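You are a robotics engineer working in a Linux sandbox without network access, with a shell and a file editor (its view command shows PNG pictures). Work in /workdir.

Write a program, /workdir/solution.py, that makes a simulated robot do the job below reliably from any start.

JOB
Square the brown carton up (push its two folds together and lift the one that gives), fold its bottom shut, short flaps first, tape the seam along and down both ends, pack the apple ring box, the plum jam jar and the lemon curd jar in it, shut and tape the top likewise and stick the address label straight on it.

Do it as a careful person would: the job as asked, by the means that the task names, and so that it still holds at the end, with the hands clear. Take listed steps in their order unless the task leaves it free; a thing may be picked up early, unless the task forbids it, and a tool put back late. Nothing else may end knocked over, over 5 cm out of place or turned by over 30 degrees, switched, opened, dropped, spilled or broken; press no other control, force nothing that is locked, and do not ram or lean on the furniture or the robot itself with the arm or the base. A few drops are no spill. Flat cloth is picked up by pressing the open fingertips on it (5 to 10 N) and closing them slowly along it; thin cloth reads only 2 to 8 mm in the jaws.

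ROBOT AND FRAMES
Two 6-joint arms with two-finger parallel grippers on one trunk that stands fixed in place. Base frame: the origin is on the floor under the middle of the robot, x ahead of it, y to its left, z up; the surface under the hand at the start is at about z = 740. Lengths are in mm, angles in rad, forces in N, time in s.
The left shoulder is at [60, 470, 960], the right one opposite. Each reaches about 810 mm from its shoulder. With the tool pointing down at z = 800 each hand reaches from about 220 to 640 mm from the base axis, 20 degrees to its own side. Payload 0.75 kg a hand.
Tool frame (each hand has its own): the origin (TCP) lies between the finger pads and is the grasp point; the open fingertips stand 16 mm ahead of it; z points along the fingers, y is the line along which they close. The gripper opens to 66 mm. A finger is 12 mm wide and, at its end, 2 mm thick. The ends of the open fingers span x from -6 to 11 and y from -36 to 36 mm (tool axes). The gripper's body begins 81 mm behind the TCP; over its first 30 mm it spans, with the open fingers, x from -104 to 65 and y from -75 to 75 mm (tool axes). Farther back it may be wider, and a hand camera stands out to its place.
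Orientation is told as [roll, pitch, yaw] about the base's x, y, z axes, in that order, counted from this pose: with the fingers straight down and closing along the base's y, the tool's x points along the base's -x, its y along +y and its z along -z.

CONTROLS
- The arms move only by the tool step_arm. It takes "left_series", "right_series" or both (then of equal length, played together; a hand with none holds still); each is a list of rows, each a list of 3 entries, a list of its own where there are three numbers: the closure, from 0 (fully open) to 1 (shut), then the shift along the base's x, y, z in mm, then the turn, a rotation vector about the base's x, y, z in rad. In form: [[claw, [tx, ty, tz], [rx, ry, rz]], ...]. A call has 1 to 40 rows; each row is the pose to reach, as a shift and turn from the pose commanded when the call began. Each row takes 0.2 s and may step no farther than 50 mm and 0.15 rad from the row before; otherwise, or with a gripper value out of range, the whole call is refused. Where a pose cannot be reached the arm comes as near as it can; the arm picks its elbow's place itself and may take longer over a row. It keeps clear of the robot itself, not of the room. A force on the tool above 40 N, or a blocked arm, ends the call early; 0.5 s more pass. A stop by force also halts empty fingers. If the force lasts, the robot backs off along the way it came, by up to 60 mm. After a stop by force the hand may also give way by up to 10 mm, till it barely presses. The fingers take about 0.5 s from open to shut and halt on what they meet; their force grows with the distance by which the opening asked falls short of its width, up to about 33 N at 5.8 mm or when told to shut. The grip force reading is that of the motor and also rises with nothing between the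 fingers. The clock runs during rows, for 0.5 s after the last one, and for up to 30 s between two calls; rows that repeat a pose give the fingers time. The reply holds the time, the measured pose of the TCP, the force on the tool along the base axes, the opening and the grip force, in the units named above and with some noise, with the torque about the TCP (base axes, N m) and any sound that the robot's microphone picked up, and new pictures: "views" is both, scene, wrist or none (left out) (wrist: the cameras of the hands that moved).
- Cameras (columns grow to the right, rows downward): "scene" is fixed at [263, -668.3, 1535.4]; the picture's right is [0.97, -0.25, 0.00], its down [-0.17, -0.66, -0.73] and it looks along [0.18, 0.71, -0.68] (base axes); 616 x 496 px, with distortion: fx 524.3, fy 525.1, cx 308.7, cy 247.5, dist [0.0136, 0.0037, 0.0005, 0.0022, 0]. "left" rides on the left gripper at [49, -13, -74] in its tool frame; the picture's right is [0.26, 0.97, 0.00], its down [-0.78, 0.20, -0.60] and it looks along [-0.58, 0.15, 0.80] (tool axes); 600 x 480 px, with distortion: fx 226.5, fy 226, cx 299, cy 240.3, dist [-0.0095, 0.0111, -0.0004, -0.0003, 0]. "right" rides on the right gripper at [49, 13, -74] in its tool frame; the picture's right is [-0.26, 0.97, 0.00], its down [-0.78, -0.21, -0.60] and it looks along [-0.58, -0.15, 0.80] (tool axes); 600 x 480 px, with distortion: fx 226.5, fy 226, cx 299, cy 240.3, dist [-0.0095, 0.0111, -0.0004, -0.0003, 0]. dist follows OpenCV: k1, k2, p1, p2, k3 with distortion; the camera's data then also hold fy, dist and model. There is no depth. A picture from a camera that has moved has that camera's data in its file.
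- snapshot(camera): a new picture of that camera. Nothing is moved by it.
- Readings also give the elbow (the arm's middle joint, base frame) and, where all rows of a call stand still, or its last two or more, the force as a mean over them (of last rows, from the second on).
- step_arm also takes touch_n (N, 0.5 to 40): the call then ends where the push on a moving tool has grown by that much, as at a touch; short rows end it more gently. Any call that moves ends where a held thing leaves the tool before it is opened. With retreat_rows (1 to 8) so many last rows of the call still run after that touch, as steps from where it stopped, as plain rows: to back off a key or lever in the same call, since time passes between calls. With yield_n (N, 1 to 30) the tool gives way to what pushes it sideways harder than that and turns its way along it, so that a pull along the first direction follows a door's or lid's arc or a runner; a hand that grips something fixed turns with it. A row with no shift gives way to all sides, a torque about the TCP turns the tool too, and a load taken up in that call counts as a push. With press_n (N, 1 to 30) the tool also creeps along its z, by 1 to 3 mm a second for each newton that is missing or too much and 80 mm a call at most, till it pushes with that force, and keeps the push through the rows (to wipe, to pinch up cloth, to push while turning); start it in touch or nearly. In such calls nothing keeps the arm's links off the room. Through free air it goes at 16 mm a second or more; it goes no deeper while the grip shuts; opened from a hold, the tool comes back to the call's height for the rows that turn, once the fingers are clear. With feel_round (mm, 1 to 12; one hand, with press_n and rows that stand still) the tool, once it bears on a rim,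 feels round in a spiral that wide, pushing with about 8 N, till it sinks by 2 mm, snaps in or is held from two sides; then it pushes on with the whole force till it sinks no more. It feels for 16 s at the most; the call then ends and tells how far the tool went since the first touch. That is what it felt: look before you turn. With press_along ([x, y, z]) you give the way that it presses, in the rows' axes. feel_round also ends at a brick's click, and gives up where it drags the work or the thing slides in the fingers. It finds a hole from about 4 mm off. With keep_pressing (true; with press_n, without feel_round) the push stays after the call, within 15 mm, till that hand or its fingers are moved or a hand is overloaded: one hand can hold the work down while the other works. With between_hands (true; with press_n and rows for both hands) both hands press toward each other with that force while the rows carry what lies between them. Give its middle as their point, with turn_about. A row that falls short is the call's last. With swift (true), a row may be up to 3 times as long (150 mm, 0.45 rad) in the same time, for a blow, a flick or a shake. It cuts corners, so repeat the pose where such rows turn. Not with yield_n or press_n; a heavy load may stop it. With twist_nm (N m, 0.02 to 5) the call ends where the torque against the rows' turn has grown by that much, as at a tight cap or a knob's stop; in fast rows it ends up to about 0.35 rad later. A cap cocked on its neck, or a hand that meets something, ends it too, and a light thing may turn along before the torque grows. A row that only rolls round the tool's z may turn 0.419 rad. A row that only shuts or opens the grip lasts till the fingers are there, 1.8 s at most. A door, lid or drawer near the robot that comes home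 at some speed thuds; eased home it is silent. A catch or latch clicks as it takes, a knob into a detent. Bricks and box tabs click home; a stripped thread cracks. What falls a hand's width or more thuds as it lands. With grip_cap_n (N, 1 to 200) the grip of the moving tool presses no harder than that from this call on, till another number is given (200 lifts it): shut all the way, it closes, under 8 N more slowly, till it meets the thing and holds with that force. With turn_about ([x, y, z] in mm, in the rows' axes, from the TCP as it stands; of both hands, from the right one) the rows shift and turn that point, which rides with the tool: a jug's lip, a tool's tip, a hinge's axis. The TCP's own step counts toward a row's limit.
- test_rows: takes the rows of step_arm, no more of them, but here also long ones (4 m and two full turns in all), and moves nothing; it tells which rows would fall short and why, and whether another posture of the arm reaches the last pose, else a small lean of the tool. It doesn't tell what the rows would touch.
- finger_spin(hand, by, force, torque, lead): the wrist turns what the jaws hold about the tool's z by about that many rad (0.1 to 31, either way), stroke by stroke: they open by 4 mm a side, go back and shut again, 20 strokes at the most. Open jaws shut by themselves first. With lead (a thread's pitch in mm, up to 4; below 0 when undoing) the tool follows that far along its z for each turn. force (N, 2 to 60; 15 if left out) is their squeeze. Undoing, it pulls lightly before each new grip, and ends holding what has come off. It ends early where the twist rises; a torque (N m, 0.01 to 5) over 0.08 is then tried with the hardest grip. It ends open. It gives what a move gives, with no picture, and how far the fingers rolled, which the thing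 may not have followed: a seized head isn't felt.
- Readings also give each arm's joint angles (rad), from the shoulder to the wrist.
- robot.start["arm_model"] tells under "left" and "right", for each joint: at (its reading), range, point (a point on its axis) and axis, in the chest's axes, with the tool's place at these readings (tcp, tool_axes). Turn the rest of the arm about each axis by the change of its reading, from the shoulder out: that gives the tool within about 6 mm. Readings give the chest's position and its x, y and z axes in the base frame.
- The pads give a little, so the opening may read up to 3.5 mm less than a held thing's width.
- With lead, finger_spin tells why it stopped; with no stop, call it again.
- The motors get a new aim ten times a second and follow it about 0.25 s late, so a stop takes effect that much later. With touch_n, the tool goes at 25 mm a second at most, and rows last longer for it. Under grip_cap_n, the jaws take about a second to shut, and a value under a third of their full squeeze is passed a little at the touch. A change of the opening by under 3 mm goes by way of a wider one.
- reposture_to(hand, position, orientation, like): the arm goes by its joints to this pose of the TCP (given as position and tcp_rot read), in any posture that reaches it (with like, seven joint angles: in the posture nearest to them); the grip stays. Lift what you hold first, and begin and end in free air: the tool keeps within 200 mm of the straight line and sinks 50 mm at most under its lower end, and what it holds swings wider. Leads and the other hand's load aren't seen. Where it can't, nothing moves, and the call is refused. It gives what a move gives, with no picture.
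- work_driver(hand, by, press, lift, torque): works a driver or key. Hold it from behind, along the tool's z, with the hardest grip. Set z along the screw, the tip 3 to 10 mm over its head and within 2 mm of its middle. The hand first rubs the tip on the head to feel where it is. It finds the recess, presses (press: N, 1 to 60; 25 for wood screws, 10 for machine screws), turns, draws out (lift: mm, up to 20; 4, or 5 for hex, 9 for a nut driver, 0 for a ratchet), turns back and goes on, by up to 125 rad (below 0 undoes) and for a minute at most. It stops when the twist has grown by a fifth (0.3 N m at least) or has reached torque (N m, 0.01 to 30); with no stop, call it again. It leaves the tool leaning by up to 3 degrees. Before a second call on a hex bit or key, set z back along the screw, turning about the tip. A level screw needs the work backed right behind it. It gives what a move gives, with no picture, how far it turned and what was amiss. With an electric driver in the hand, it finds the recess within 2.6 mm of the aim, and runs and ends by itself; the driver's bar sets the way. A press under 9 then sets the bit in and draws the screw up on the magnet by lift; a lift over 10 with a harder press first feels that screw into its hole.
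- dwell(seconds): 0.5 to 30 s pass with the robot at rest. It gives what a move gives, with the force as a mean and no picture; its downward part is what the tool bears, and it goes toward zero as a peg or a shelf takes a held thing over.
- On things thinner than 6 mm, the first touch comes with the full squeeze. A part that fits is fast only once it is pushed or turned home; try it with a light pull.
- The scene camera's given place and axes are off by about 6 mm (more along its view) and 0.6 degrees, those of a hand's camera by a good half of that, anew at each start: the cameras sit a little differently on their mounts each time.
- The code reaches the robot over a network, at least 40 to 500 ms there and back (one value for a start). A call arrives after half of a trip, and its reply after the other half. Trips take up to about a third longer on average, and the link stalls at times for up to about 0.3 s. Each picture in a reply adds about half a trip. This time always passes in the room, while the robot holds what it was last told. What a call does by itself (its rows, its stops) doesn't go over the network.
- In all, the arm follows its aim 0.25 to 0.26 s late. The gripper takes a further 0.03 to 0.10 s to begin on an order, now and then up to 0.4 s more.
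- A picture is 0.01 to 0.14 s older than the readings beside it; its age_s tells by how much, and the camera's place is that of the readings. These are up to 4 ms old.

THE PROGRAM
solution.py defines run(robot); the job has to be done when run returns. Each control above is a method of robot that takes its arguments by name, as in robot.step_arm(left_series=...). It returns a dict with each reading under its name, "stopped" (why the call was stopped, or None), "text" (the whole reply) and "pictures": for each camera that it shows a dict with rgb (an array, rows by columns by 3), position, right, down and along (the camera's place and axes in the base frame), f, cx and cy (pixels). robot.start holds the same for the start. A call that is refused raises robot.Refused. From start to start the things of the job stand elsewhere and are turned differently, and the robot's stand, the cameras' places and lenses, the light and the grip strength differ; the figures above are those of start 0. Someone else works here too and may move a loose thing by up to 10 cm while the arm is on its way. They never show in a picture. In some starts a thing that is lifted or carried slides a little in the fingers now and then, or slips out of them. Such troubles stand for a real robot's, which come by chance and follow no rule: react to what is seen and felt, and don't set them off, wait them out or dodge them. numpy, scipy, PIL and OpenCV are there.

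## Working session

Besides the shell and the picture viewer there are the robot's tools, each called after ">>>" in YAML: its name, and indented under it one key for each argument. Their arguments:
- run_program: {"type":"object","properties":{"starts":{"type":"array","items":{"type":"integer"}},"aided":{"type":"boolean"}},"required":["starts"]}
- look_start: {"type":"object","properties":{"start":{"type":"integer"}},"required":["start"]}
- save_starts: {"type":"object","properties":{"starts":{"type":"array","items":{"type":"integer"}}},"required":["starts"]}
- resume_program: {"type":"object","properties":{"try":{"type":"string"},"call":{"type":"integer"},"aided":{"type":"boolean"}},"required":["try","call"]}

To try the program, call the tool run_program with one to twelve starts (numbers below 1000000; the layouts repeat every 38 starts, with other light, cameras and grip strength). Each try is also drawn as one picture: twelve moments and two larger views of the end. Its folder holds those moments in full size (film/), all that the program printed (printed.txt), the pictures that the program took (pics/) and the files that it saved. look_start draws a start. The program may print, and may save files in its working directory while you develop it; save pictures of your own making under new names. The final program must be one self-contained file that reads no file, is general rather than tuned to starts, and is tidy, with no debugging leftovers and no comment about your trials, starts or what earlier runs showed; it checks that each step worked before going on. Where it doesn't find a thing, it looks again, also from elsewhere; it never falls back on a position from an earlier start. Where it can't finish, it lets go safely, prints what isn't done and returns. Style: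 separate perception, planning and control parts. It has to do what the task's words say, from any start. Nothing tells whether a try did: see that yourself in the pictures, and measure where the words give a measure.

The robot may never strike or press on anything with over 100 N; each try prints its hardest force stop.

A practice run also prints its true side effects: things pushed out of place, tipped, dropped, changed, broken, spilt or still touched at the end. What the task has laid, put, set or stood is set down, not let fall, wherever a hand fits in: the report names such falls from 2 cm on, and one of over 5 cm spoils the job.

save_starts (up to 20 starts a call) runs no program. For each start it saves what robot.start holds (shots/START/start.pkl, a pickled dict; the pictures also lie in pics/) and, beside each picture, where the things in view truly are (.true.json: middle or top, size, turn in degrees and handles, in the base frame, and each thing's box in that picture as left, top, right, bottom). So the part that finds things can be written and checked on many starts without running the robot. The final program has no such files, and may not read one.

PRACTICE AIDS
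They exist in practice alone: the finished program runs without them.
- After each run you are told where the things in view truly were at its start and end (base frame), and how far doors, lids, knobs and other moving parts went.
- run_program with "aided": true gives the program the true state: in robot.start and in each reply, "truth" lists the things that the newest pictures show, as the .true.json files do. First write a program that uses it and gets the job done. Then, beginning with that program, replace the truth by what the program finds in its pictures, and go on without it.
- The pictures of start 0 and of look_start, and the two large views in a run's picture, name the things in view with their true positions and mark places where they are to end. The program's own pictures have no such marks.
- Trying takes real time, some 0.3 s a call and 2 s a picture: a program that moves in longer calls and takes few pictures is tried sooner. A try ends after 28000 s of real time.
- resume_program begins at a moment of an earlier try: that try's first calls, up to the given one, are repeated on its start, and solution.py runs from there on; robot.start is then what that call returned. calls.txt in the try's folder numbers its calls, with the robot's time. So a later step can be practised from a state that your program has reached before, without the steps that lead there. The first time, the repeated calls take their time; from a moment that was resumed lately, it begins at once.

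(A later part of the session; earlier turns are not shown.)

```bash
cd /workdir; cat src/4_plan.py
```

```text
# =============================================================================
# Planning: poses
# =============================================================================

EYE = vec(49, 0, -74)    # a hand's camera, tool frame


def viewpoint(eye, target, roll):
    """Pose that shows the target in the half of the picture that the fingers leave free."""
    z = unit(target - eye)
    y = unit(np.cross(heading(roll), z))
    R = np.column_stack([np.cross(y, z), y, z]) @ turn(Y, 10)
    return Pose(eye - R @ EYE, R)


def viewpoints(space, target, distance, tilts, sides=range(0, 360, 30), flipped=False):
    """Reachable, free postures that look at a target from several sides: (posture, pose)."""
    found = []
    for tilt, side, roll in itertools.product(tilts, sides, range(0, 360, 30)):
        eye = target + distance * (heading(side) * sin(tilt) + Z * cos(tilt))
        pose = viewpoint(eye, target, roll)
        q = space.chain.solve(pose, flipped)
        if space.chain.room(q) > 0.12 and abs(q[4]) > 0.4:
            found.append((q, pose))
    clear = space.clearance(np.array([q for q, _ in found])) if found else []
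    return [option for option, c in zip(found, clear) if c > 35]


def varied(options, start, count):
    """Some of the options (posture, pose) that differ the most, in a short order."""
    chosen = [min(options, key=lambda o: length([o[0], start]))]
    while len(chosen) < count:
        chosen.append(max(options, key=lambda o: min(norm((o[0] - c[0]) * (3, 3, 3, 1.2, 1.5, 0.7))
                                                     for c in chosen)))
    return min(itertools.permutations(chosen), key=lambda way: length([start] + [q for q, _ in way]))


class Scene:
    """What is known of the table: the mat, the loose things' places (x, y, yaw) and the carton."""

    def __init__(self, mat):
        self.mat, self.places, self.carton = mat, {}, None

    @property
    def edge(self):
        """The table's near edge."""
        return self.mat[0] - 202

    def region(self, name):
        """The middle and the half width of the part of the table where a thing belongs."""
        side = {FLAT_CARTON: 0, GUN: -1}.get(name, 1)
        return self.mat + Y * 330 * side, 230 if side > 0 else 160

    def spot(self, rolls):
        """Place (x, y, yaw) where the hands can work on the carton, clear of the goods on the table.

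        For taping it is turned, which keeps the right wrist from coming straight.
        """
        if not any(name in self.places for name in GOODS):
            return vec(430, -55, -30)
        return vec(max(392, self.edge + 72), *((-120, 0), (-125, -18), (-120, 0), (-145, 0))[rolls])

    @property
    def furniture(self):
        x, y, _ = self.mat
        leaflet = turn(Y, 36)
        return [slab(self.edge, 1000, -1200, y + 495, MAT), slab(self.edge, 1000, -1200, y - 430, 830),
                Box(vec(x + 205, y, TABLE) + leaflet @ vec(60, 0, 165), vec(60, 300, 165), leaflet)]

    def solids(self, *without):
        """Boxes round everything but the named things."""
        things = [part for name, place in self.places.items() if name not in without
                  for part in (gun_parts(place) if name == GUN else [solid(name, place)])]
        return self.furniture + things + ([self.carton.solid] if self.carton and "carton" not in without else [])


def gone(name, before, after):
    """How far a thing has gone from one place to another; a degree counts as a millimetre."""
    turned = wrapped(after[2] - before[2], 180) if len(KINDS[name].yaws) > 1 else 0
    return norm(np.r_[after[:2] - before[:2], turned])


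def solid(name, place):
    length, width, height = KINDS[name].size
    if name == LABEL:
        return box(level(place, 777.5) + heading(place[2]) * 14, (142, 120, 75), place[2])
    return box(level(place, TABLE + height / 2), (length, width, height), place[2])


def gun_parts(place):
    gun = lying_gun(place)
    return [box(gun.p + gun.R @ middle, size, place[2]) for middle, size in
            ((vec(34, 10, -2), (100, 100, 54)), (vec(110, -32, -2), (84, 62, 54)), (vec(-88, -16, -7), (136, 24, 42)))]


def footprint(thing):
    """Points round and in the base of an upright box."""
    grid = [np.linspace(-half, half, 2 + int(half / 10)) for half in thing.half[:2]]
    return level(thing.centre, MAT + 5) + np.array(list(itertools.product(*grid, [0]))) @ thing.R.T


def apart(thing, others):
    return min((distances(footprint(thing), other).min() for other in others), default=999)


def left_at_fold(p, u, tilt):
    """Pose of the left hand behind its fold, with the lower of its cameras over the carton."""
    R = lean(u, tilt) @ turn(Z, 180)
    return tip(p - R[:, 0] * 2 * FINGERTIP[0], R)


def at_folds(place, back, height):
    """Poses of the left and right hands behind the flat carton's folds."""
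    middle, u = level(place, MAT + height), heading(place[2])
    return (left_at_fold(middle - u * (185 + back), u, 14), tip(middle + u * (185 + back), lean(-u, 40)))


def on_flat_carton(place, height, toward):
    """Poses of the fingertips on the flat carton; to turn it, the left hand helps, leaning toward a heading."""
    middle, u = level(place, 754 + height), heading(place[2])
    if toward is None:
        return {RIGHT: tip(middle, lean(-u, 12))}
    return {LEFT: tip(middle - u * 140, lean(heading(toward), 42)), RIGHT: tip(middle + u * 110, lean(-u, 12))}


def swept(space, poses):
    """Balls (x, y, z, radius) that an arm fills along poses, or None if it is not free to go there."""
    postures = trace(space.chain, poses, False)
    if postures is None or space.clearance(postures).min() < 4:
        return None
    middles, radii = space.chain.balls(postures, space.hand_balls)
    return np.column_stack([np.vstack(middles), np.tile(radii, len(postures))])


def squaring_room(scene, spaces, place):
    """Balls that the flat carton there and the hands at its folds fill, or None if it is no place for that."""
    flat, points = solid(FLAT_CARTON, place), footprint(solid(FLAT_CARTON, place))
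    past_mat = at_folds(place, 0, 0)[0].p[1] - scene.mat[1] - MAT_HALF[1]
    if (points[:, 0].min() < 205 or place[0] < scene.edge + 80 or apart(flat, spaces[LEFT].boxes) < 12
            or -10 < past_mat < 16):    # there the left fingertips would catch on the mat's rim
        return None
    room = [np.column_stack([points, np.full(len(points), 10)])]
    for hand, high, low in zip(HANDS, at_folds(place, 16, 40), at_folds(place, 6, -3)):
        room.append(swept(spaces[hand], [high, low]))
        if room[-1] is None:
            return None
    return np.vstack(room)


def hinders(name, place, room, margin):
    return (distances(room[:, :3], solid(name, place)) - room[:, 3]).min() < margin


Squaring = namedtuple("Squaring", "place toward room hindering")


def squarings(scene, spaces, place):
    """The ways to get the flat carton to a place and square it there."""
    now = scene.places[FLAT_CARTON]
    rooms = []
    for spare in [ZERO] if place is now else [vec(8, -8, 0), vec(-8, 8, 0)]:
        rooms.append(squaring_room(scene, spaces, place + spare))
        if rooms[-1] is None:
            return
    for toward in [None] if place[2] == now[2] else (-60, -45, -75, -30, -90):
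        way = [on_flat_carton(at, height, toward) for at, height in ((now, 40), (now, 0), (place, 0))]
        hands = [] if toward is None else [swept(spaces[hand], [step[hand] for step in way]) for hand in HANDS]
        if all(balls is not None for balls in hands):
            room = np.vstack(rooms + hands)
            yield Squaring(place, toward, room, [name for name in GOODS if hinders(name, scene.places[name], room, 3)
                                                 or in_the_way(scene, name, scene.places[name])])


def plan_squaring(scene, spaces):
    """The way to square the carton that takes the least moving of things, or None."""
    def effort(place):
        return 0 if place is now else 50 + 0.25 * norm((place - now) * (1, 1, 3)) + 40 * (place[2] != now[2])

    now, best, least = scene.places[FLAT_CARTON], None, np.inf
    spaces = {hand: space.among(scene.solids(FLAT_CARTON, *GOODS)[1:]) for hand, space in spaces.items()}
    yaws = [now[2]] + [yaw for yaw in (-82, -90, -98) if abs(yaw - now[2]) > 5]
    options = [vec(*place) for place in itertools.product(range(340, 500, 20), range(-310, 30, 12), yaws)]
    for place in [now] + sorted(options, key=effort):
        if effort(place) >= least:
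            break
        for plan in squarings(scene, spaces, place):
            if effort(place) + 110 * len(plan.hindering) < least:
                best, least = plan, effort(place) + 110 * len(plan.hindering)
    return best


def squeezing(crease, u, opened, rocked, tilts):
    """Poses at the folds, and the line between them, for a carton that rocks on a crease."""
    left = crease + 210 * (-u * cos(rocked) + Z * sin(rocked))
    right = crease + 160 * (u * cos(opened - rocked) + Z * sin(opened - rocked))
    line = unit(right - left)
    return left_at_fold(left - line * 5, u, tilts[0]), tip(right + line * 4 + Z, lean(-u, tilts[1])), line


def clamping(middle, yaw, roll, half_gap, tilt):
    """Poses of both hands at the long walls; at a roll of 0 the fingertips are side by side."""
    R = turn(Z, yaw) @ turn(Y, roll)
    return {hand: tip(middle + R[:, 1] * half_gap * side, R @ lean(-Y * side, tilt))
            for hand, side in zip(HANDS, (1, -1))}


def steeper_between(a, b):
    """A pose half way, steep enough for the wrist to stay bent."""
    p, R = between(a, b, 0.5)
    return Pose(p, turn(unit(np.cross(Z, R[:, 2])), 18) @ R)


def behind_flap(crease, inward, radius, angle):
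    """Point just outside a flap that is folded inward by an angle."""
    return crease + radius * (Z * cos(angle) + inward * sin(angle)) - 4 * (inward * cos(angle) - Z * sin(angle))


def at_near_flap(carton, angle):
    """Pose of the shut left hand behind the near short flap."""
    crease = carton.rim - carton.e * carton.LONG - carton.n * 20 - Z * 4
    return tip(behind_flap(crease, carton.e, 55, angle), lean(heading(carton.yaw - 15), 56) @ turn(Z, -30))


def at_far_flap(carton, angle, radius=71):
    """Pose of the open right hand with its farther finger behind the far short flap."""
    R = turn(carton.e, np.interp(angle, (20, 60), (20, 10))) @ lean(-carton.n, 0)
    point = behind_flap(carton.rim + carton.e * carton.LONG - carton.n * 20 - Z * 4, -carton.e, radius, angle)
    return tip(point - carton.e * 33 - R[:, 0] * FINGERTIP[0], R)


def at_left_flap(carton, angle, radius):
    """Pose of the open left hand with its upper finger behind the left long flap."""
    R = lean(heading(carton.yaw - 72), 48) @ turn(Z, -90)
    point = behind_flap(carton.rim + carton.n * 82 - carton.e * 16, -carton.n, radius, angle)
    return tip(point - R[:, 1] * np.sign(R[2, 1]) * 34 - R[:, 0] * FINGERTIP[0], R)


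Hold = namedtuple("Hold", "tilt along cant")    # the hand's lean, its place along the box, its lean sideways
PACKING_HOLD = Hold(24, 22, 0)
HOLDS = [Hold(tilt, along, cant) for cant in (0, 12, -12, 22, -22)
         for tilt, along in ((24, 0), (24, -34), (34, -34), (44, -34))]


def grasp(name, place, toward, hold):
    """Pose that grips one of the goods by its top, leaning toward a heading."""
    R = turn(heading(toward), hold.cant) @ lean(heading(toward), hold.tilt)
    top = level(place, KINDS[name].top) + heading(toward) * hold.along * (name == APPLES)
    return Pose(top - Z * 8 - R[:, 0] * FINGERTIP[0], R)


def grasp_headings(scene, space, name, place, hold, margin=3):
    """Headings with which a hand can take a thing up or set it down, the most reachable first."""
    def crowding(toward):
        postures = trace(space.chain, [moved(grasp(name, place, toward, hold), Z * z) for z in (0, 70)], False)
        if postures is None:
            return None
        clear = space.clearance(postures).min()
        spare = min(space.chain.room(q) for q in postures)
        return None if clear < margin else -min(clear, 25) - 100 * min(spare, 0.3) + 5 * abs(postures[0, 5])

    space = space.among(scene.solids(name))
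    headings = place[2] + vec(0, 180) if name == APPLES else range(-180, 180, 20)
    scores = {toward: crowding(toward) for toward in headings}
    return sorted((toward for toward in scores if scores[toward] is not None), key=scores.get)


def in_the_way(scene, name, place):
    """Whether a thing there would hinder the work on the carton."""
    x, y, _ = scene.spot(0)
    return apart(solid(name, place), [slab(x - 150, x + 215, -900, y + 122, 900)]) < 0


def free_places(scene, name, margin):
    """Places on the table for one of the goods, out of the way and with room round them for the fingers."""
    others = scene.solids(name)[2:]
    xs, ys = np.arange(max(scene.edge + 45, 270), 640, 20), np.arange(30, scene.mat[1] + 456, 12)
    for place in itertools.product(xs, ys, range(-90, 90, 30) if name == APPLES else [0]):
        thing = solid(name, place)
        corners = footprint(thing)
        if (corners[:, 0].min() > scene.edge + 12 and corners[:, 1].max() < scene.mat[1] + 483
                and not in_the_way(scene, name, place) and apart(thing, others) > 15 + margin):
            yield vec(*place)


Move = namedtuple("Move", "name hand hold start_heading place end_heading")


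def plan_move(scene, spaces, name, places, margin):
    """How one hand can take one of the goods to the first of some places that allows it, or None."""
    ways = [(hand, hold, grasp_headings(scene, spaces[hand], name, scene.places[name], hold, margin))
            for hold in HOLDS if name == APPLES or not hold.cant for hand in HANDS]
    ways = [way for way in ways if way[2]][:6]
    for place in places if ways else ():
        for hand, hold, starts in ways:
            ends = grasp_headings(scene, spaces[hand], name, place, hold._replace(cant=0), max(margin, -3))
            if ends:
                return Move(name, hand, hold, starts[0], place, ends[0])
    return None


def plan_parking(scene, spaces, name, margin, room=None):
    """A move that takes one of the goods out of the carton's way and of a room, toward the robot."""
    def cost(place):
        return (0.3 * norm((place - scene.places[name])[:2]) + 0.3 * place[0]
                + abs(footprint(solid(name, place))[:, 1].min() - 90))

    return plan_move(scene, spaces, name, (place for place in sorted(free_places(scene, name, margin), key=cost)
                                           if room is None or not hinders(name, place, room, 8)), margin)


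def plan_shunting(scene, spaces, name, margin, room=None):
    """A move that takes one of the goods farther from where the right hand can park another."""
    def away(place):
        return place[1] + 0.5 * abs(place[0] - scene.edge - 70)

    places = sorted(free_places(scene, name, margin), key=away, reverse=True)
    return plan_move(scene, spaces, name, (
        place for place in places if away(place) > away(scene.places[name]) + 30
        and (room is None or not hinders(name, place, room, 8))), margin)


def first_move(scene, spaces, choices, *more):
    """The first move that one of some (planner, name) finds; if none does, the fingers may pass closer by."""
    plans = (planner(scene, spaces, name, margin, *more) for margin in (3, -4, -11) for planner, name in choices)
    return next((plan for plan in plans if plan), None)


def plan_relay(scene, spaces, name, margin):
    """A move that brings one of the goods to where the right hand, with some to spare, can take it."""
    places = sorted(free_places(scene, name, margin), key=lambda place: norm(place[:2] - (310, 60)))
    return plan_move(scene, spaces, name, (
        place for place in places if place[0] < 480 and place[1] < 170
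        and all(grasp_headings(scene, spaces[RIGHT], name, place + d, PACKING_HOLD)
                for d in (ZERO, vec(5, 5, 5), vec(0, -5, -5)))), margin)


def in_carton(carton, name, end, side, inward, height):
    """Pose over a thing's place in the carton, tilted so that the hand passes the flaps."""
    tilt = turn(carton.n, -11 * end)
    R = tilt @ lean(carton.n * side, 24)
    resting = 749 + (KINDS[name].size[2] - 8) * cos(11) + 26 * sin(11)
    return Pose(level(carton.middle, resting + height) + carton.e * (34 - inward) * end + carton.n * 35 * side
                - R[:, 0] * FINGERTIP[0], R)


GUN_GRIP = Pose(vec(-41, -16, -6), lean(X, 45) @ turn(Z, 180))    # the tool in the gun's frame


def compose(a, b):
    return Pose(a.p + a.R @ b.p, a.R @ b.R)


def inverse(a):
    return Pose(-a.p @ a.R, a.R.T)


def lying_gun(place):
    return Pose(level(place, GUN_HEIGHT), turn(Z, place[2]))


def at_gun(chain, place, in_hand):
    """Pose that holds the lying gun, turned a little where a joint would be near its limit."""
    p, R = compose(lying_gun(place), inverse(in_hand))
    poses = [Pose(p, turn(Z, turned) @ R) for turned in (0, 3, -3, 6, -6)]
    return max(poses, key=lambda pose: min(0.1, *(chain.room(chain.solve(moved(pose, Z * z), False)) for z in (0, 60))))


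def gun_axes(carton, slant):
    """The gun's axes for taping toward the robot, with the handle slanted from the upright."""
    along = turn(carton.n, slant) @ -Z
    return np.column_stack([along, np.cross(-carton.n, along), -carton.n])


def label_grip(free_end, u, pitch, aside):
    """Pose that pinches the free end of a label that points along u; the hand comes from aside."""
    flat = turn(Z, aside) @ lean(u, 90) @ turn(Z, -90)
    return tip(free_end, turn(np.cross(Z, u), pitch) @ flat)


def label_way(place, pitch, aside):
    """Poses that take the label off its feeder: two on the way there, the pinch, and the pull."""
    u = heading(place[2])
    grip = label_grip(level(place, 815) - u * 40, u, pitch, aside)
    return [moved(grip, -u * back + Z * up) for back, up in
            ((45, 20), (28, 0), (0, 0), (15, 3), (40, 12), (62, 36), (85, 80))]


def plan_label(space, place):
    """The pitch and the side from which the left hand can take the label, or None."""
    ways = itertools.product((8, 0), (-20, -30, -10, -40, 0, -50, 15, -60), (12, 17, 22, 28))
    return next(((pitch, aside) for margin, aside, pitch in ways
                 if space.allows(label_way(place, pitch, aside), margin, True)), None)
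```

```bash
cd /workdir; cat src/0_geometry.py src/3_route.py
```

```text
"""Erect a carton, tape its bottom, pack it, tape its top and label it.

Parts: geometry, perception (what is where), planning (poses and routes),
control (talking to the robot) and the job's steps.  Lengths are in mm,
forces in N and angles in degrees, except joint angles, which are in rad.
"""
import itertools
import re
from collections import namedtuple
from contextlib import suppress

import cv2
import numpy as np
from scipy.ndimage import map_coordinates
from scipy.optimize import least_squares
from scipy.spatial.transform import Rotation


class Trouble(Exception):
    """A step did not work."""


class Unreachable(Trouble):
    """The arm cannot get there."""


class Stopped(Trouble):
    """The robot ended a move early."""


class Slipped(Trouble):
    """What a hand should hold is not in it."""


# =============================================================================
# Geometry
# =============================================================================

LEFT, RIGHT = HANDS = ("left", "right")
X, Y, Z = np.eye(3)
ZERO = np.zeros(3)
FLAT = X + Y
DOWN = np.diag([-1.0, 1.0, -1.0])
FINGERTIP = np.array([2.75, 0.0, 16.0])    # middle of the fingers' ends, tool frame
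TABLE, MAT = 740.0, 742.0

Pose = namedtuple("Pose", "p R")
Box = namedtuple("Box", "centre half R")


def vec(*numbers):
    return np.array(numbers, float)


def unit(v):
    return np.asarray(v, float) / np.linalg.norm(v)


def unit_rows(v):
    return v / (np.linalg.norm(v, axis=-1, keepdims=True) + 1e-9)


def norm(v):
    return float(np.linalg.norm(v))


def sin(degrees):
    return np.sin(np.radians(degrees))


def cos(degrees):
    return np.cos(np.radians(degrees))


def spin(vector):
    """Matrix of a rotation vector."""
    return cv2.Rodrigues(np.asarray(vector, float).reshape(3, 1).copy())[0]


def spin_of(R):
    """Rotation vector of a matrix."""
    return Rotation.from_matrix(R).as_rotvec()


def turn(axis, degrees):
    return spin(axis * np.radians(degrees))


def heading(degrees):
    return vec(cos(degrees), sin(degrees), 0)


def azimuth(v):
    return float(np.degrees(np.arctan2(v[1], v[0])))


def wrapped(degrees, period=360):
    return (degrees + period / 2) % period - period / 2


def level(p, z):
    """The point at height z above or below p."""
    return vec(p[0], p[1], z)


def lean(toward, tilt):
    """Tool axes with the fingers down, tilted toward a heading and closing across it."""
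    z, y = toward * sin(tilt) - Z * cos(tilt), np.cross(Z, toward)
    return np.column_stack([np.cross(y, z), y, z])


def tip(p, R):
    """Pose that puts the end of the tool's axis at p."""
    return Pose(p - R[:, 2] * FINGERTIP[2], R)


def moved(pose, shift):
    return Pose(pose.p + shift, pose.R)


def between(a, b, share):
    return Pose(a.p + (b.p - a.p) * share, spin(spin_of(b.R @ a.R.T) * share) @ a.R)


def box(centre, size, yaw=0):
    return Box(np.asarray(centre, float), vec(*size) / 2, turn(Z, yaw))


def slab(x0, x1, y0, y1, top):
    return box(vec(x0 + x1, y0 + y1, top) / 2, (x1 - x0, y1 - y0, top))


def about(axis, angle):
    """Rotation about y (axis 1) or z (axis 2), for one angle or an array of them."""
    i, j = (0, 1) if axis == 2 else (2, 0)
    R = np.zeros(np.shape(angle) + (3, 3))
    R[..., axis, axis] = 1
    R[..., i, i] = R[..., j, j] = np.cos(angle)
    R[..., j, i] = np.sin(angle)
    R[..., i, j] = -R[..., j, i]
    return R


class Chain:
    """Kinematics of one arm: joint readings to the tool's pose and back."""

    LOW = vec(-3.054, -1.815, 0.035, -3.054, -1.833, -3.054)
    HIGH = vec(3.054, 1.222, 3.107, 3.054, 2.199, 3.054)
    UPPER_ARM, FOREARM, HAND = vec(60, 0, 300), 300.0, 200.0

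    def __init__(self, hand, offsets=np.zeros(6), shift=ZERO):
        self.sign = -1 if hand == LEFT else 1
        self.offsets = offsets
        self.shoulder = vec(60, -470 * self.sign, 960) + shift

    def links(self, q):
        """Elbow, wrist, tool centre and tool axes, for one posture or an array of them."""
        q = np.moveaxis(q + self.offsets, -1, 0)
        upper = about(2, self.sign * q[0]) @ about(1, q[1])
        fore = upper @ about(1, q[2])
        R = fore @ about(2, self.sign * q[3]) @ about(1, q[4]) @ about(2, self.sign * q[5])
        elbow = self.shoulder + upper @ self.UPPER_ARM
        wrist = elbow + fore[..., 2] * self.FOREARM
        return elbow, wrist, wrist + R[..., 2] * self.HAND, R

    def pose(self, q):
        return Pose(*self.links(q)[2:])

    def solve(self, pose, flipped):
        """Joint readings for a pose with the wrist bent one way or the other, or None."""
        w = pose.p - pose.R[:, 2] * self.HAND - self.shoulder
        upper, crook = norm(self.UPPER_ARM), np.arctan2(self.UPPER_ARM[0], self.UPPER_ARM[2])
        cosine = (w @ w - upper ** 2 - self.FOREARM ** 2) / (2 * upper * self.FOREARM)
        if abs(cosine) > 1:
            return None
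        bend, waist = np.arccos(cosine), np.arctan2(w[1], w[0])
        shoulder = (np.arctan2(np.hypot(w[0], w[1]), w[2]) - crook
                    - np.arctan2(self.FOREARM * np.sin(bend), upper + self.FOREARM * cosine))
        M = (about(2, waist) @ about(1, shoulder + bend + crook)).T @ pose.R
        roll, twist = np.arctan2(M[1, 2], M[0, 2]), np.arctan2(M[2, 1], -M[2, 0])
        pitch = np.arccos(np.clip(M[2, 2], -1, 1))
        if flipped:
            roll, pitch, twist = roll + np.pi, -pitch, twist + np.pi
        q = vec(self.sign * waist, shoulder, bend + crook, self.sign * roll, pitch, self.sign * twist)
        return wrapped(q - self.offsets, 2 * np.pi)

    def nearest(self, pose, near):
        found = [q for q in (self.solve(pose, False), self.solve(pose, True)) if q is not None]
        return min(found, key=lambda q: np.abs(q - near).sum(), default=None)

    def room(self, q):
        """How far a posture is from the nearest joint limit."""
        return -1.0 if q is None else float(min((q - self.LOW).min(), (self.HIGH - q).min()))

    def balls(self, q, hand_balls):
        """Middles and radii of balls that cover the arm and its hand."""
        elbow, wrist, p, R = self.links(np.atleast_2d(q))
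        k = np.linspace(0, 1, 7)[:, None]
        middles = np.concatenate([self.shoulder + k[3:6] * (elbow - self.shoulder)[:, None],
                                  elbow[:, None] + k * (wrist - elbow)[:, None],
                                  p[:, None] + hand_balls[:, :3] @ R.transpose(0, 2, 1)], axis=1)
        return middles, np.r_[np.full(10, 38.0), hand_balls[:, 3]]


def gripper_balls(hand, gap):
    """Balls (x, y, z, radius; tool frame) that cover a gripper and its cameras."""
    half = gap / 2
    balls = [(0, 0, -180, 30), (0, 0, -140, 30), (0, 0, -100, 30), (-80, 0, -120, 33),
             (-45, 0, -118, 20), (52, -13 if hand == LEFT else 13, -79, 19)]
    for s in (1, -1):
        balls += [(0, 58 * s, -93, 25), (0, 30 * s, -93, 25), (0, (half + 10) * s, -55, 26),
                  (1, (half + 7) * s, -27, 18), (2, (half + 4) * s, -6, 11),
                  (2.7, (half + 1) * s, 10, 6.5)]
    return np.array(balls, float)


def distances(points, thing):
    """Signed distances of points from a box."""
    out = np.abs((points - thing.centre) @ thing.R) - thing.half
    return np.linalg.norm(np.maximum(out, 0), axis=-1) + np.minimum(out.max(axis=-1), 0)


# =============================================================================
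# Planning: routes
# =============================================================================

REACH = vec(500, 450, 350, 200, 200, 110)    # mm of hand travel for a rad of each joint
STRAIGHT_WRIST = 0.22                        # nearer to a straight wrist, poses are shunned
PLATFORM = slab(-300, 195, -600, 600, 835)


class Space:
    """Clearance of one arm's postures from boxes and from the other arm."""

    def __init__(self, chain, hand_balls, boxes, other=None):
        self.chain, self.hand_balls, self.boxes, self.other = chain, hand_balls, boxes, other

    def among(self, boxes):
        """The same arm among other boxes, with the other arm out of the way."""
        return Space(self.chain, self.hand_balls, boxes)

    def clearance(self, postures):
        middles, radii = self.chain.balls(postures, self.hand_balls)
        foot = box(level(self.chain.shoulder, 900), (170, 170, 210))
        clear = np.minimum((distances(middles[:, 7:], foot) - radii[7:]).min(axis=1),
                           (2.8 - np.atleast_2d(postures)[:, 2]) * 200)
        for thing in [PLATFORM] + self.boxes:
            clear = np.minimum(clear, (distances(middles, thing) - radii).min(axis=1))
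        if self.other is not None:
            apart = np.linalg.norm(middles[:, :, None] - self.other[0], axis=3)
            clear = np.minimum(clear, (apart - radii[:, None] - self.other[1] - 10).min(axis=(1, 2)))
        return clear

    def allows(self, poses, margin, flipped=False):
        """Whether the arm can follow straight lines through poses with that much to spare."""
        postures = trace(self.chain, poses, flipped)
        return postures is not None and self.clearance(postures).min() >= margin

    def route(self, start, end, margin, seed=0):
        """Postures to pass; the margin tapers off toward ends that have less."""
        at_ends = np.minimum(self.clearance(np.array([start, end])) - 1, margin)

        def free(a, b):
            line = np.linspace(a, b, 2 + int(length([a, b]) / 12))
            needed = [c + 0.12 * np.linalg.norm((line - q) * REACH, axis=1)
                      for c, q in zip(at_ends, (start, end))]
            return (self.clearance(line) >= np.minimum(margin, np.minimum(*needed))).all()

        if free(start, end):
            return [end]
        random = np.random.default_rng(seed)
        for spread in (50, 100, 160, 240, 300):
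            shares = random.choice([0, 0, 0.25, 0.5, 0.75, 1, 1], (160, 1))
            vias = start + (end - start) * shares + random.normal(size=(160, 6)) * spread / REACH
            vias = [q for q, c in zip(vias, self.clearance(vias))
                    if c > margin and self.chain.room(q) > 0.15 and abs(q[4]) > STRAIGHT_WRIST
                    and (q[4] * start[4] > 0 or q[4] * end[4] > 0)]
            ways = [[start, a, b, end] for a, b in itertools.product(
                [q for q in vias if free(start, q)], [q for q in vias if free(q, end)])]
            for way in sorted(ways, key=length)[:120]:
                if np.count_nonzero(np.diff(np.sign([q[4] for q in way]))) < 2 and free(*way[1:3]):
                    return way[2:] if way[1] is way[2] else way[1:]
        raise Unreachable("no free route")


def length(postures):
    return sum(norm((a - b) * REACH) for a, b in zip(postures, postures[1:]))


def trace(chain, poses, flipped, step=25):
    """Postures along straight lines through poses, or None if the arm cannot follow them."""
    line = poses[:1]
    for a, b in zip(poses, poses[1:]):
        count = 1 + int(max(norm(b.p - a.p), 150 * norm(spin_of(b.R @ a.R.T))) / step)
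        line += [between(a, b, (i + 1) / count) for i in range(count)]
    postures = []
    for pose in line:
        q = chain.solve(pose, flipped)
        if (chain.room(q) < 0.05 or abs(q[4]) < STRAIGHT_WRIST
                or (postures and np.abs(q - postures[-1]).max() > 1)):
            return None
        postures.append(q)
    return np.array(postures)
```

```bash
cd /workdir; cat src/5_control.py
```

```text
# =============================================================================
# Control
# =============================================================================

FRICTION = np.radians(vec(0.08, 0.66, 0.40, 0.18, 0.20, 0.15))   # by which each joint trails
SOFTNESS = np.radians(vec(0.95, 0.17, 0.12, 0.70, 0.60, 2.00))   # rad for a N m at each joint
OPENING = 66.0

Row = namedtuple("Row", "command closure goal way push")


class Arm:
    """One arm: where it is, where it was sent, and what it carries and presses with."""

    def __init__(self, body, hand, reply):
        self.body, self.hand = body, hand
        self.nominal = self.chain = Chain(hand)
        self.mount = np.zeros(6)
        self.let_go()
        self.read(reply)
        self.closure = float(np.clip(1 - self.gap / OPENING, 0, 1))
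        self.start_over()

    def read(self, reply):
        def reading(name):
            return np.array(reply[f"{self.hand}_{name}"], float)

        self.read_pose = Pose(reading("position"),
                              Rotation.from_euler("xyz", reading("tcp_rot")).as_matrix() @ DOWN)
        coarse = np.delete(reading("joint angles"), 2)
        fine = self.nominal.nearest(self.read_pose, coarse)
        self.q = fine if fine is not None and np.abs(fine - coarse).max() < 0.05 else coarse
        self.force, self.gap = reading("wrist_force"), float(reading("finger_gap"))

    def start_over(self):
        """Take the present posture as the one that was asked for."""
        self.goal, self.way, self.push, self.trim = self.q, np.zeros(6), ZERO, ZERO
        self.aim, self.command = self.pose, self.command_for(self.q, self.way, ZERO)
        self.astray = True

    def calibrate(self, errors):
        self.chain, self.mount = Chain(self.hand, errors[:6], errors[6:9]), errors[9:]
        self.aim = self.chain.pose(self.goal)

    def carry(self, mass, centre, balls=(), point=FINGERTIP[2] * Z):
        """Note a load (kg), its covering balls and the point that presses; tool frame."""
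        self.load, self.held, self.point = (mass, centre), np.reshape(balls, (-1, 4)), point

    def let_go(self):
        self.carry(0.0, ZERO)

    @property
    def pose(self):
        return self.chain.pose(self.q)

    @property
    def flipped(self):
        return bool(self.goal[4] < 0)

    @property
    def tip(self):
        p, R = self.pose
        return p + R[:, 2] * FINGERTIP[2]

    def miss(self):
        """From where the pressing point is to where it should be."""
        pose = self.pose
        return self.aim.p - pose.p + (self.aim.R - pose.R) @ self.point

    def shape(self, closure=None):
        gap = self.gap if closure is None else OPENING * (1 - closure)
        return np.vstack([gripper_balls(self.hand, gap), self.held])

    def balls(self):
        middles, radii = self.chain.balls(self.q, self.shape())
        return middles[0], radii

    def command_for(self, q, way, push):
        """Pose to command so that the soft joints come to rest at q while pressing with push."""
        elbow, wrist, p, R = self.nominal.links(q + np.vstack([np.zeros(6), np.eye(6) * 1e-5]))
        moment = (0.97 * elbow + 0.46 * wrist + 0.115 * (wrist + R[..., 2] * 45)
                  + 0.6 * (wrist + R @ vec(-12, 0, 105)) + self.load[0] * (p + R @ self.load[1])
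                  - 0.165 * elbow)
        work = 9.81 * moment[:, 2] + (p + R @ self.point) @ push
        torque = (work[1:] - work[0]) / 1e-5 / 1000
        return self.nominal.pose(q + FRICTION * way + SOFTNESS * torque)

    def go(self, *poses, push=None, closure=None, **options):
        """Move along straight lines; see Body.go."""
        return self.body.go({self.hand: list(poses)}, {self.hand: push}, {self.hand: closure}, **options)

    def shift(self, *shifts, **options):
        return self.go(*[moved(self.aim, d) for d in shifts], **options)

    def grip(self, closure, hold=4, **options):
        return self.go(self.aim, closure=closure, hold=hold, **options)

    def lower(self, pose):
        """Let a load down onto what is under a pose, in small steps until it is borne."""
        self.go(moved(pose, Z * 10), step=5)
        height, force = self.miss()[2], self.force[2]
        try:
            for rest in range(7, -9, -3):
                self.go(moved(pose, Z * rest))
                if height - self.miss()[2] > 3 or self.force[2] - force > 8:
                    break
        except Stopped:
            if self.pose.p[2] > pose.p[2] + 15:
                raise
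        self.let_go()

    def settle(self, tolerance=0.7, rounds=2):
        """Trim away what the model of the joints has missed."""
        for _ in range(rounds):
            if np.abs(self.miss()).max() > tolerance:
                self.trim = np.clip(self.trim + self.miss(), -20, 20)
                self.go(self.aim)


class Body:
    """Both arms and the link to the robot."""

    def __init__(self, robot):
        self.robot, self.reply = robot, robot.start
        self.arms = {hand: Arm(self, hand, robot.start) for hand in HANDS}
        self.scene_errors = np.zeros(6)
        self.sounds = []

    def take(self, reply):
        self.reply = reply
        for arm in self.arms.values():
            arm.read(reply)

    def calibrate(self, errors):
        self.scene_errors = errors["scene"]
        for hand, arm in self.arms.items():
            arm.calibrate(errors[hand])

    def other(self, arm):
        return self.arms[LEFT if arm.hand == RIGHT else RIGHT]

    def view_of(self, name, picture):
        blockers = [np.column_stack(arm.balls()) for arm in self.arms.values()]
        view = View(name, picture, np.vstack(blockers), self.arms.get(name))
        if name in self.arms:
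            chain = self.arms[name].chain
            return view.corrected(np.r_[chain.offsets, chain.shoulder - Chain(name).shoulder,
                                        self.arms[name].mount])
        return view.corrected(self.scene_errors)

    def snapshot(self, name):
        self.take({**self.reply, **self.robot.snapshot(camera=name)})
        return self.view_of(name, self.reply["pictures"][name])

    def go(self, poses, pushes=None, closures=None, step=30, least=1, hold=1, learn=None, most=25):
        """Move hands along straight lines through their poses, in step with each other.

        The pushes are reached at the end and then stay.  With learn, a mask over
        the base's axes, what is missed at the end is added to the later moves.
        """
        goals = {hand: [] for hand in poses}
        for targets in itertools.zip_longest(*poses.values()):
            legs = {}
            for hand, target in zip(poses, targets):
                arm = self.arms[hand]
                start = arm.chain.pose(goals[hand][-1] if goals[hand] else arm.goal)
                legs[hand] = start, start if target is None else moved(target, arm.trim)
            far = max(max(norm(b.p - a.p) / step, norm(spin_of(b.R @ a.R.T)) / min(0.1, step / 80))
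                      for a, b in legs.values())
            count = max(int(np.ceil(far - 1e-6)), least, 1)
            for (hand, (a, b)), i in itertools.product(legs.items(), range(count)):
                arm, pose = self.arms[hand], between(a, b, (i + 1) / count)
                q = arm.chain.solve(pose, arm.flipped)
                if arm.chain.room(q) < 0 or np.abs(q - (goals[hand] or [arm.goal])[-1]).max() > 1:
                    raise Unreachable(f"the {hand} hand cannot get to {pose.p.round()}")
                goals[hand].append(q)
        self.play(goals, pushes or {}, closures or {}, hold)
        for hand in poses:
            arm = self.arms[hand]
            arm.aim = poses[hand][-1]
            if learn is not None:
                arm.trim = np.clip(arm.trim + 0.8 * learn * arm.miss(), -most, most)

    def play(self, goals, pushes, closures, hold):
        """Send each hand through its list of postures."""
        rows = {}
        for hand, postures in goals.items():
            arm = self.arms[hand]
            push = arm.push if pushes.get(hand) is None else pushes[hand]
            closure = arm.closure if closures.get(hand) is None else closures[hand]
            rows[hand] = [Row(arm.command, arm.closure, arm.goal, arm.way, arm.push)]
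            for i, q in enumerate(postures + postures[-1:] * hold):
                share, last = min(1, (i + 1) / len(postures)), rows[hand][-1]
                way = np.clip(last.way + (q - last.goal) / np.radians(0.12), -1, 1)
                force = arm.push + (push - arm.push) * share
                rows[hand].append(Row(arm.command_for(q, way, force),
                                      arm.closure + (closure - arm.closure) * share, q, way, force))
        steps, i = list(zip(*rows.values())), 1
        while i < len(steps):
            pairs = list(zip(steps[i - 1], steps[i]))
            if any(norm(b.command.p - a.command.p) > 48
                   or norm(spin_of(b.command.R @ a.command.R.T)) > 0.145 for a, b in pairs):
                steps.insert(i, [b._replace(command=between(a.command, b.command, 0.5)) for a, b in pairs])
            else:
                i += 1
        for i in range(1, len(steps), 40):
            self.send(dict(zip(rows, zip(*steps[i:i + 40]))))

    def send(self, rows):
        series = {}
        for hand, part in rows.items():
            p, R = self.arms[hand].command
            series[hand + "_series"] = [[float(np.clip(row.closure, 0, 1)), (row.command.p - p).tolist(),
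                                         spin_of(row.command.R @ R.T).tolist()] for row in part]
        self.take(self.robot.step_arm(**series))
        for heard in re.findall(r"heard: (.*)", self.reply["text"]):
            self.sounds += re.findall(r"\w+", heard)
        stopped = self.reply["stopped"]
        short = [hand for hand in rows if f"{hand} hand out of reach" in self.reply["text"]]
        if stopped:
            self.take(self.robot.dwell(seconds=1))
        for hand, part in rows.items():
            arm = self.arms[hand]
            arm.command, arm.closure, arm.goal, arm.way, arm.push = part[-1]
            if stopped or hand in short:
                arm.start_over()
        for arm in self.arms.values():
            if len(arm.held) and arm.gap < 10:
                arm.let_go()
                raise Slipped(f"the {arm.hand} hand has lost what it held")
        if stopped or short:
            raise Stopped(stopped or f"the {short[0]} hand fell short")

    def space(self, arm, boxes, closure=None):
        return Space(arm.chain, arm.shape(closure), boxes, self.other(arm).balls())

    def travel(self, arm, pose, boxes, flipped=None, closure=None, margin=25):
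        """Go to a pose by a free route, with the wrist bent as it is unless told otherwise."""
        for bent in (arm.flipped, not arm.flipped) if flipped is None else (flipped,):
            end = arm.chain.solve(pose, bent)
            if arm.chain.room(end) > 0:
                break
        else:
            raise Unreachable(f"the {arm.hand} hand cannot get to {pose.p.round()}")
        for attempt in range(3):
            try:
                self.follow(arm, self.space(arm, boxes, closure).route(arm.goal, end, margin, attempt), closure)
                break
            except Stopped:
                if attempt == 2:
                    raise
        if arm.astray:
            arm.command, arm.astray = arm.command_for(arm.q, arm.way, ZERO), False
            self.swing(arm, [end], closure)
        arm.aim, arm.trim = pose, ZERO

    def follow(self, arm, route, closure):
        pending, last = [], arm.goal
        for q in route:
            if q[4] * last[4] < 0:
                middle, reach = last[4] / (last[4] - q[4]), 0.25 / abs(last[4] - q[4])
                self.swing(arm, pending + [last + (q - last) * max(0, middle - reach)], closure)
                self.bend_over(arm, last + (q - last) * min(1, middle + reach))
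                pending = []
            pending.append(q)
            last = q
        self.swing(arm, pending, closure)
        if np.abs(arm.q - last).max() > 0.2:
            arm.start_over()
            raise Stopped(f"the {arm.hand} arm did not follow its route")

    def swing(self, arm, postures, closure=None):
        """Move the joints evenly from one posture to the next."""
        goals = [arm.goal]
        for q in postures:
            line = np.linspace(goals[-1], q, 40)
            _, _, p, _ = arm.chain.links(line)
            far = np.linalg.norm(np.diff(p, axis=0), axis=1).max() * 39
            count = max(far / 36, np.abs(q - goals[-1]).max() / 0.12, norm((q - goals[-1])[3:]) / 0.14)
            goals += list(np.linspace(goals[-1], q, int(count) + 2)[1:])
        self.play({arm.hand: goals[1:]}, {arm.hand: ZERO}, {arm.hand: closure}, 1)

    def bend_over(self, arm, q):
        """Pass the straight wrist, which rows of poses cannot be trusted to do."""
        command = arm.command_for(q, np.zeros(6), ZERO)
        try:
            self.take(self.robot.reposture_to(
                hand=arm.hand, position=command.p.tolist(), like=np.insert(q, 2, 0).tolist(),
                orientation=Rotation.from_matrix(command.R @ DOWN).as_euler("xyz").tolist()))
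            arm.command, arm.goal, arm.way, arm.astray = command, q, np.zeros(6), False
        except self.robot.Refused:
            self.swing(arm, [q])
        if np.abs(arm.q - q).max() > 0.3:
            arm.start_over()
            raise Stopped(f"the {arm.hand} wrist did not bend over")
```

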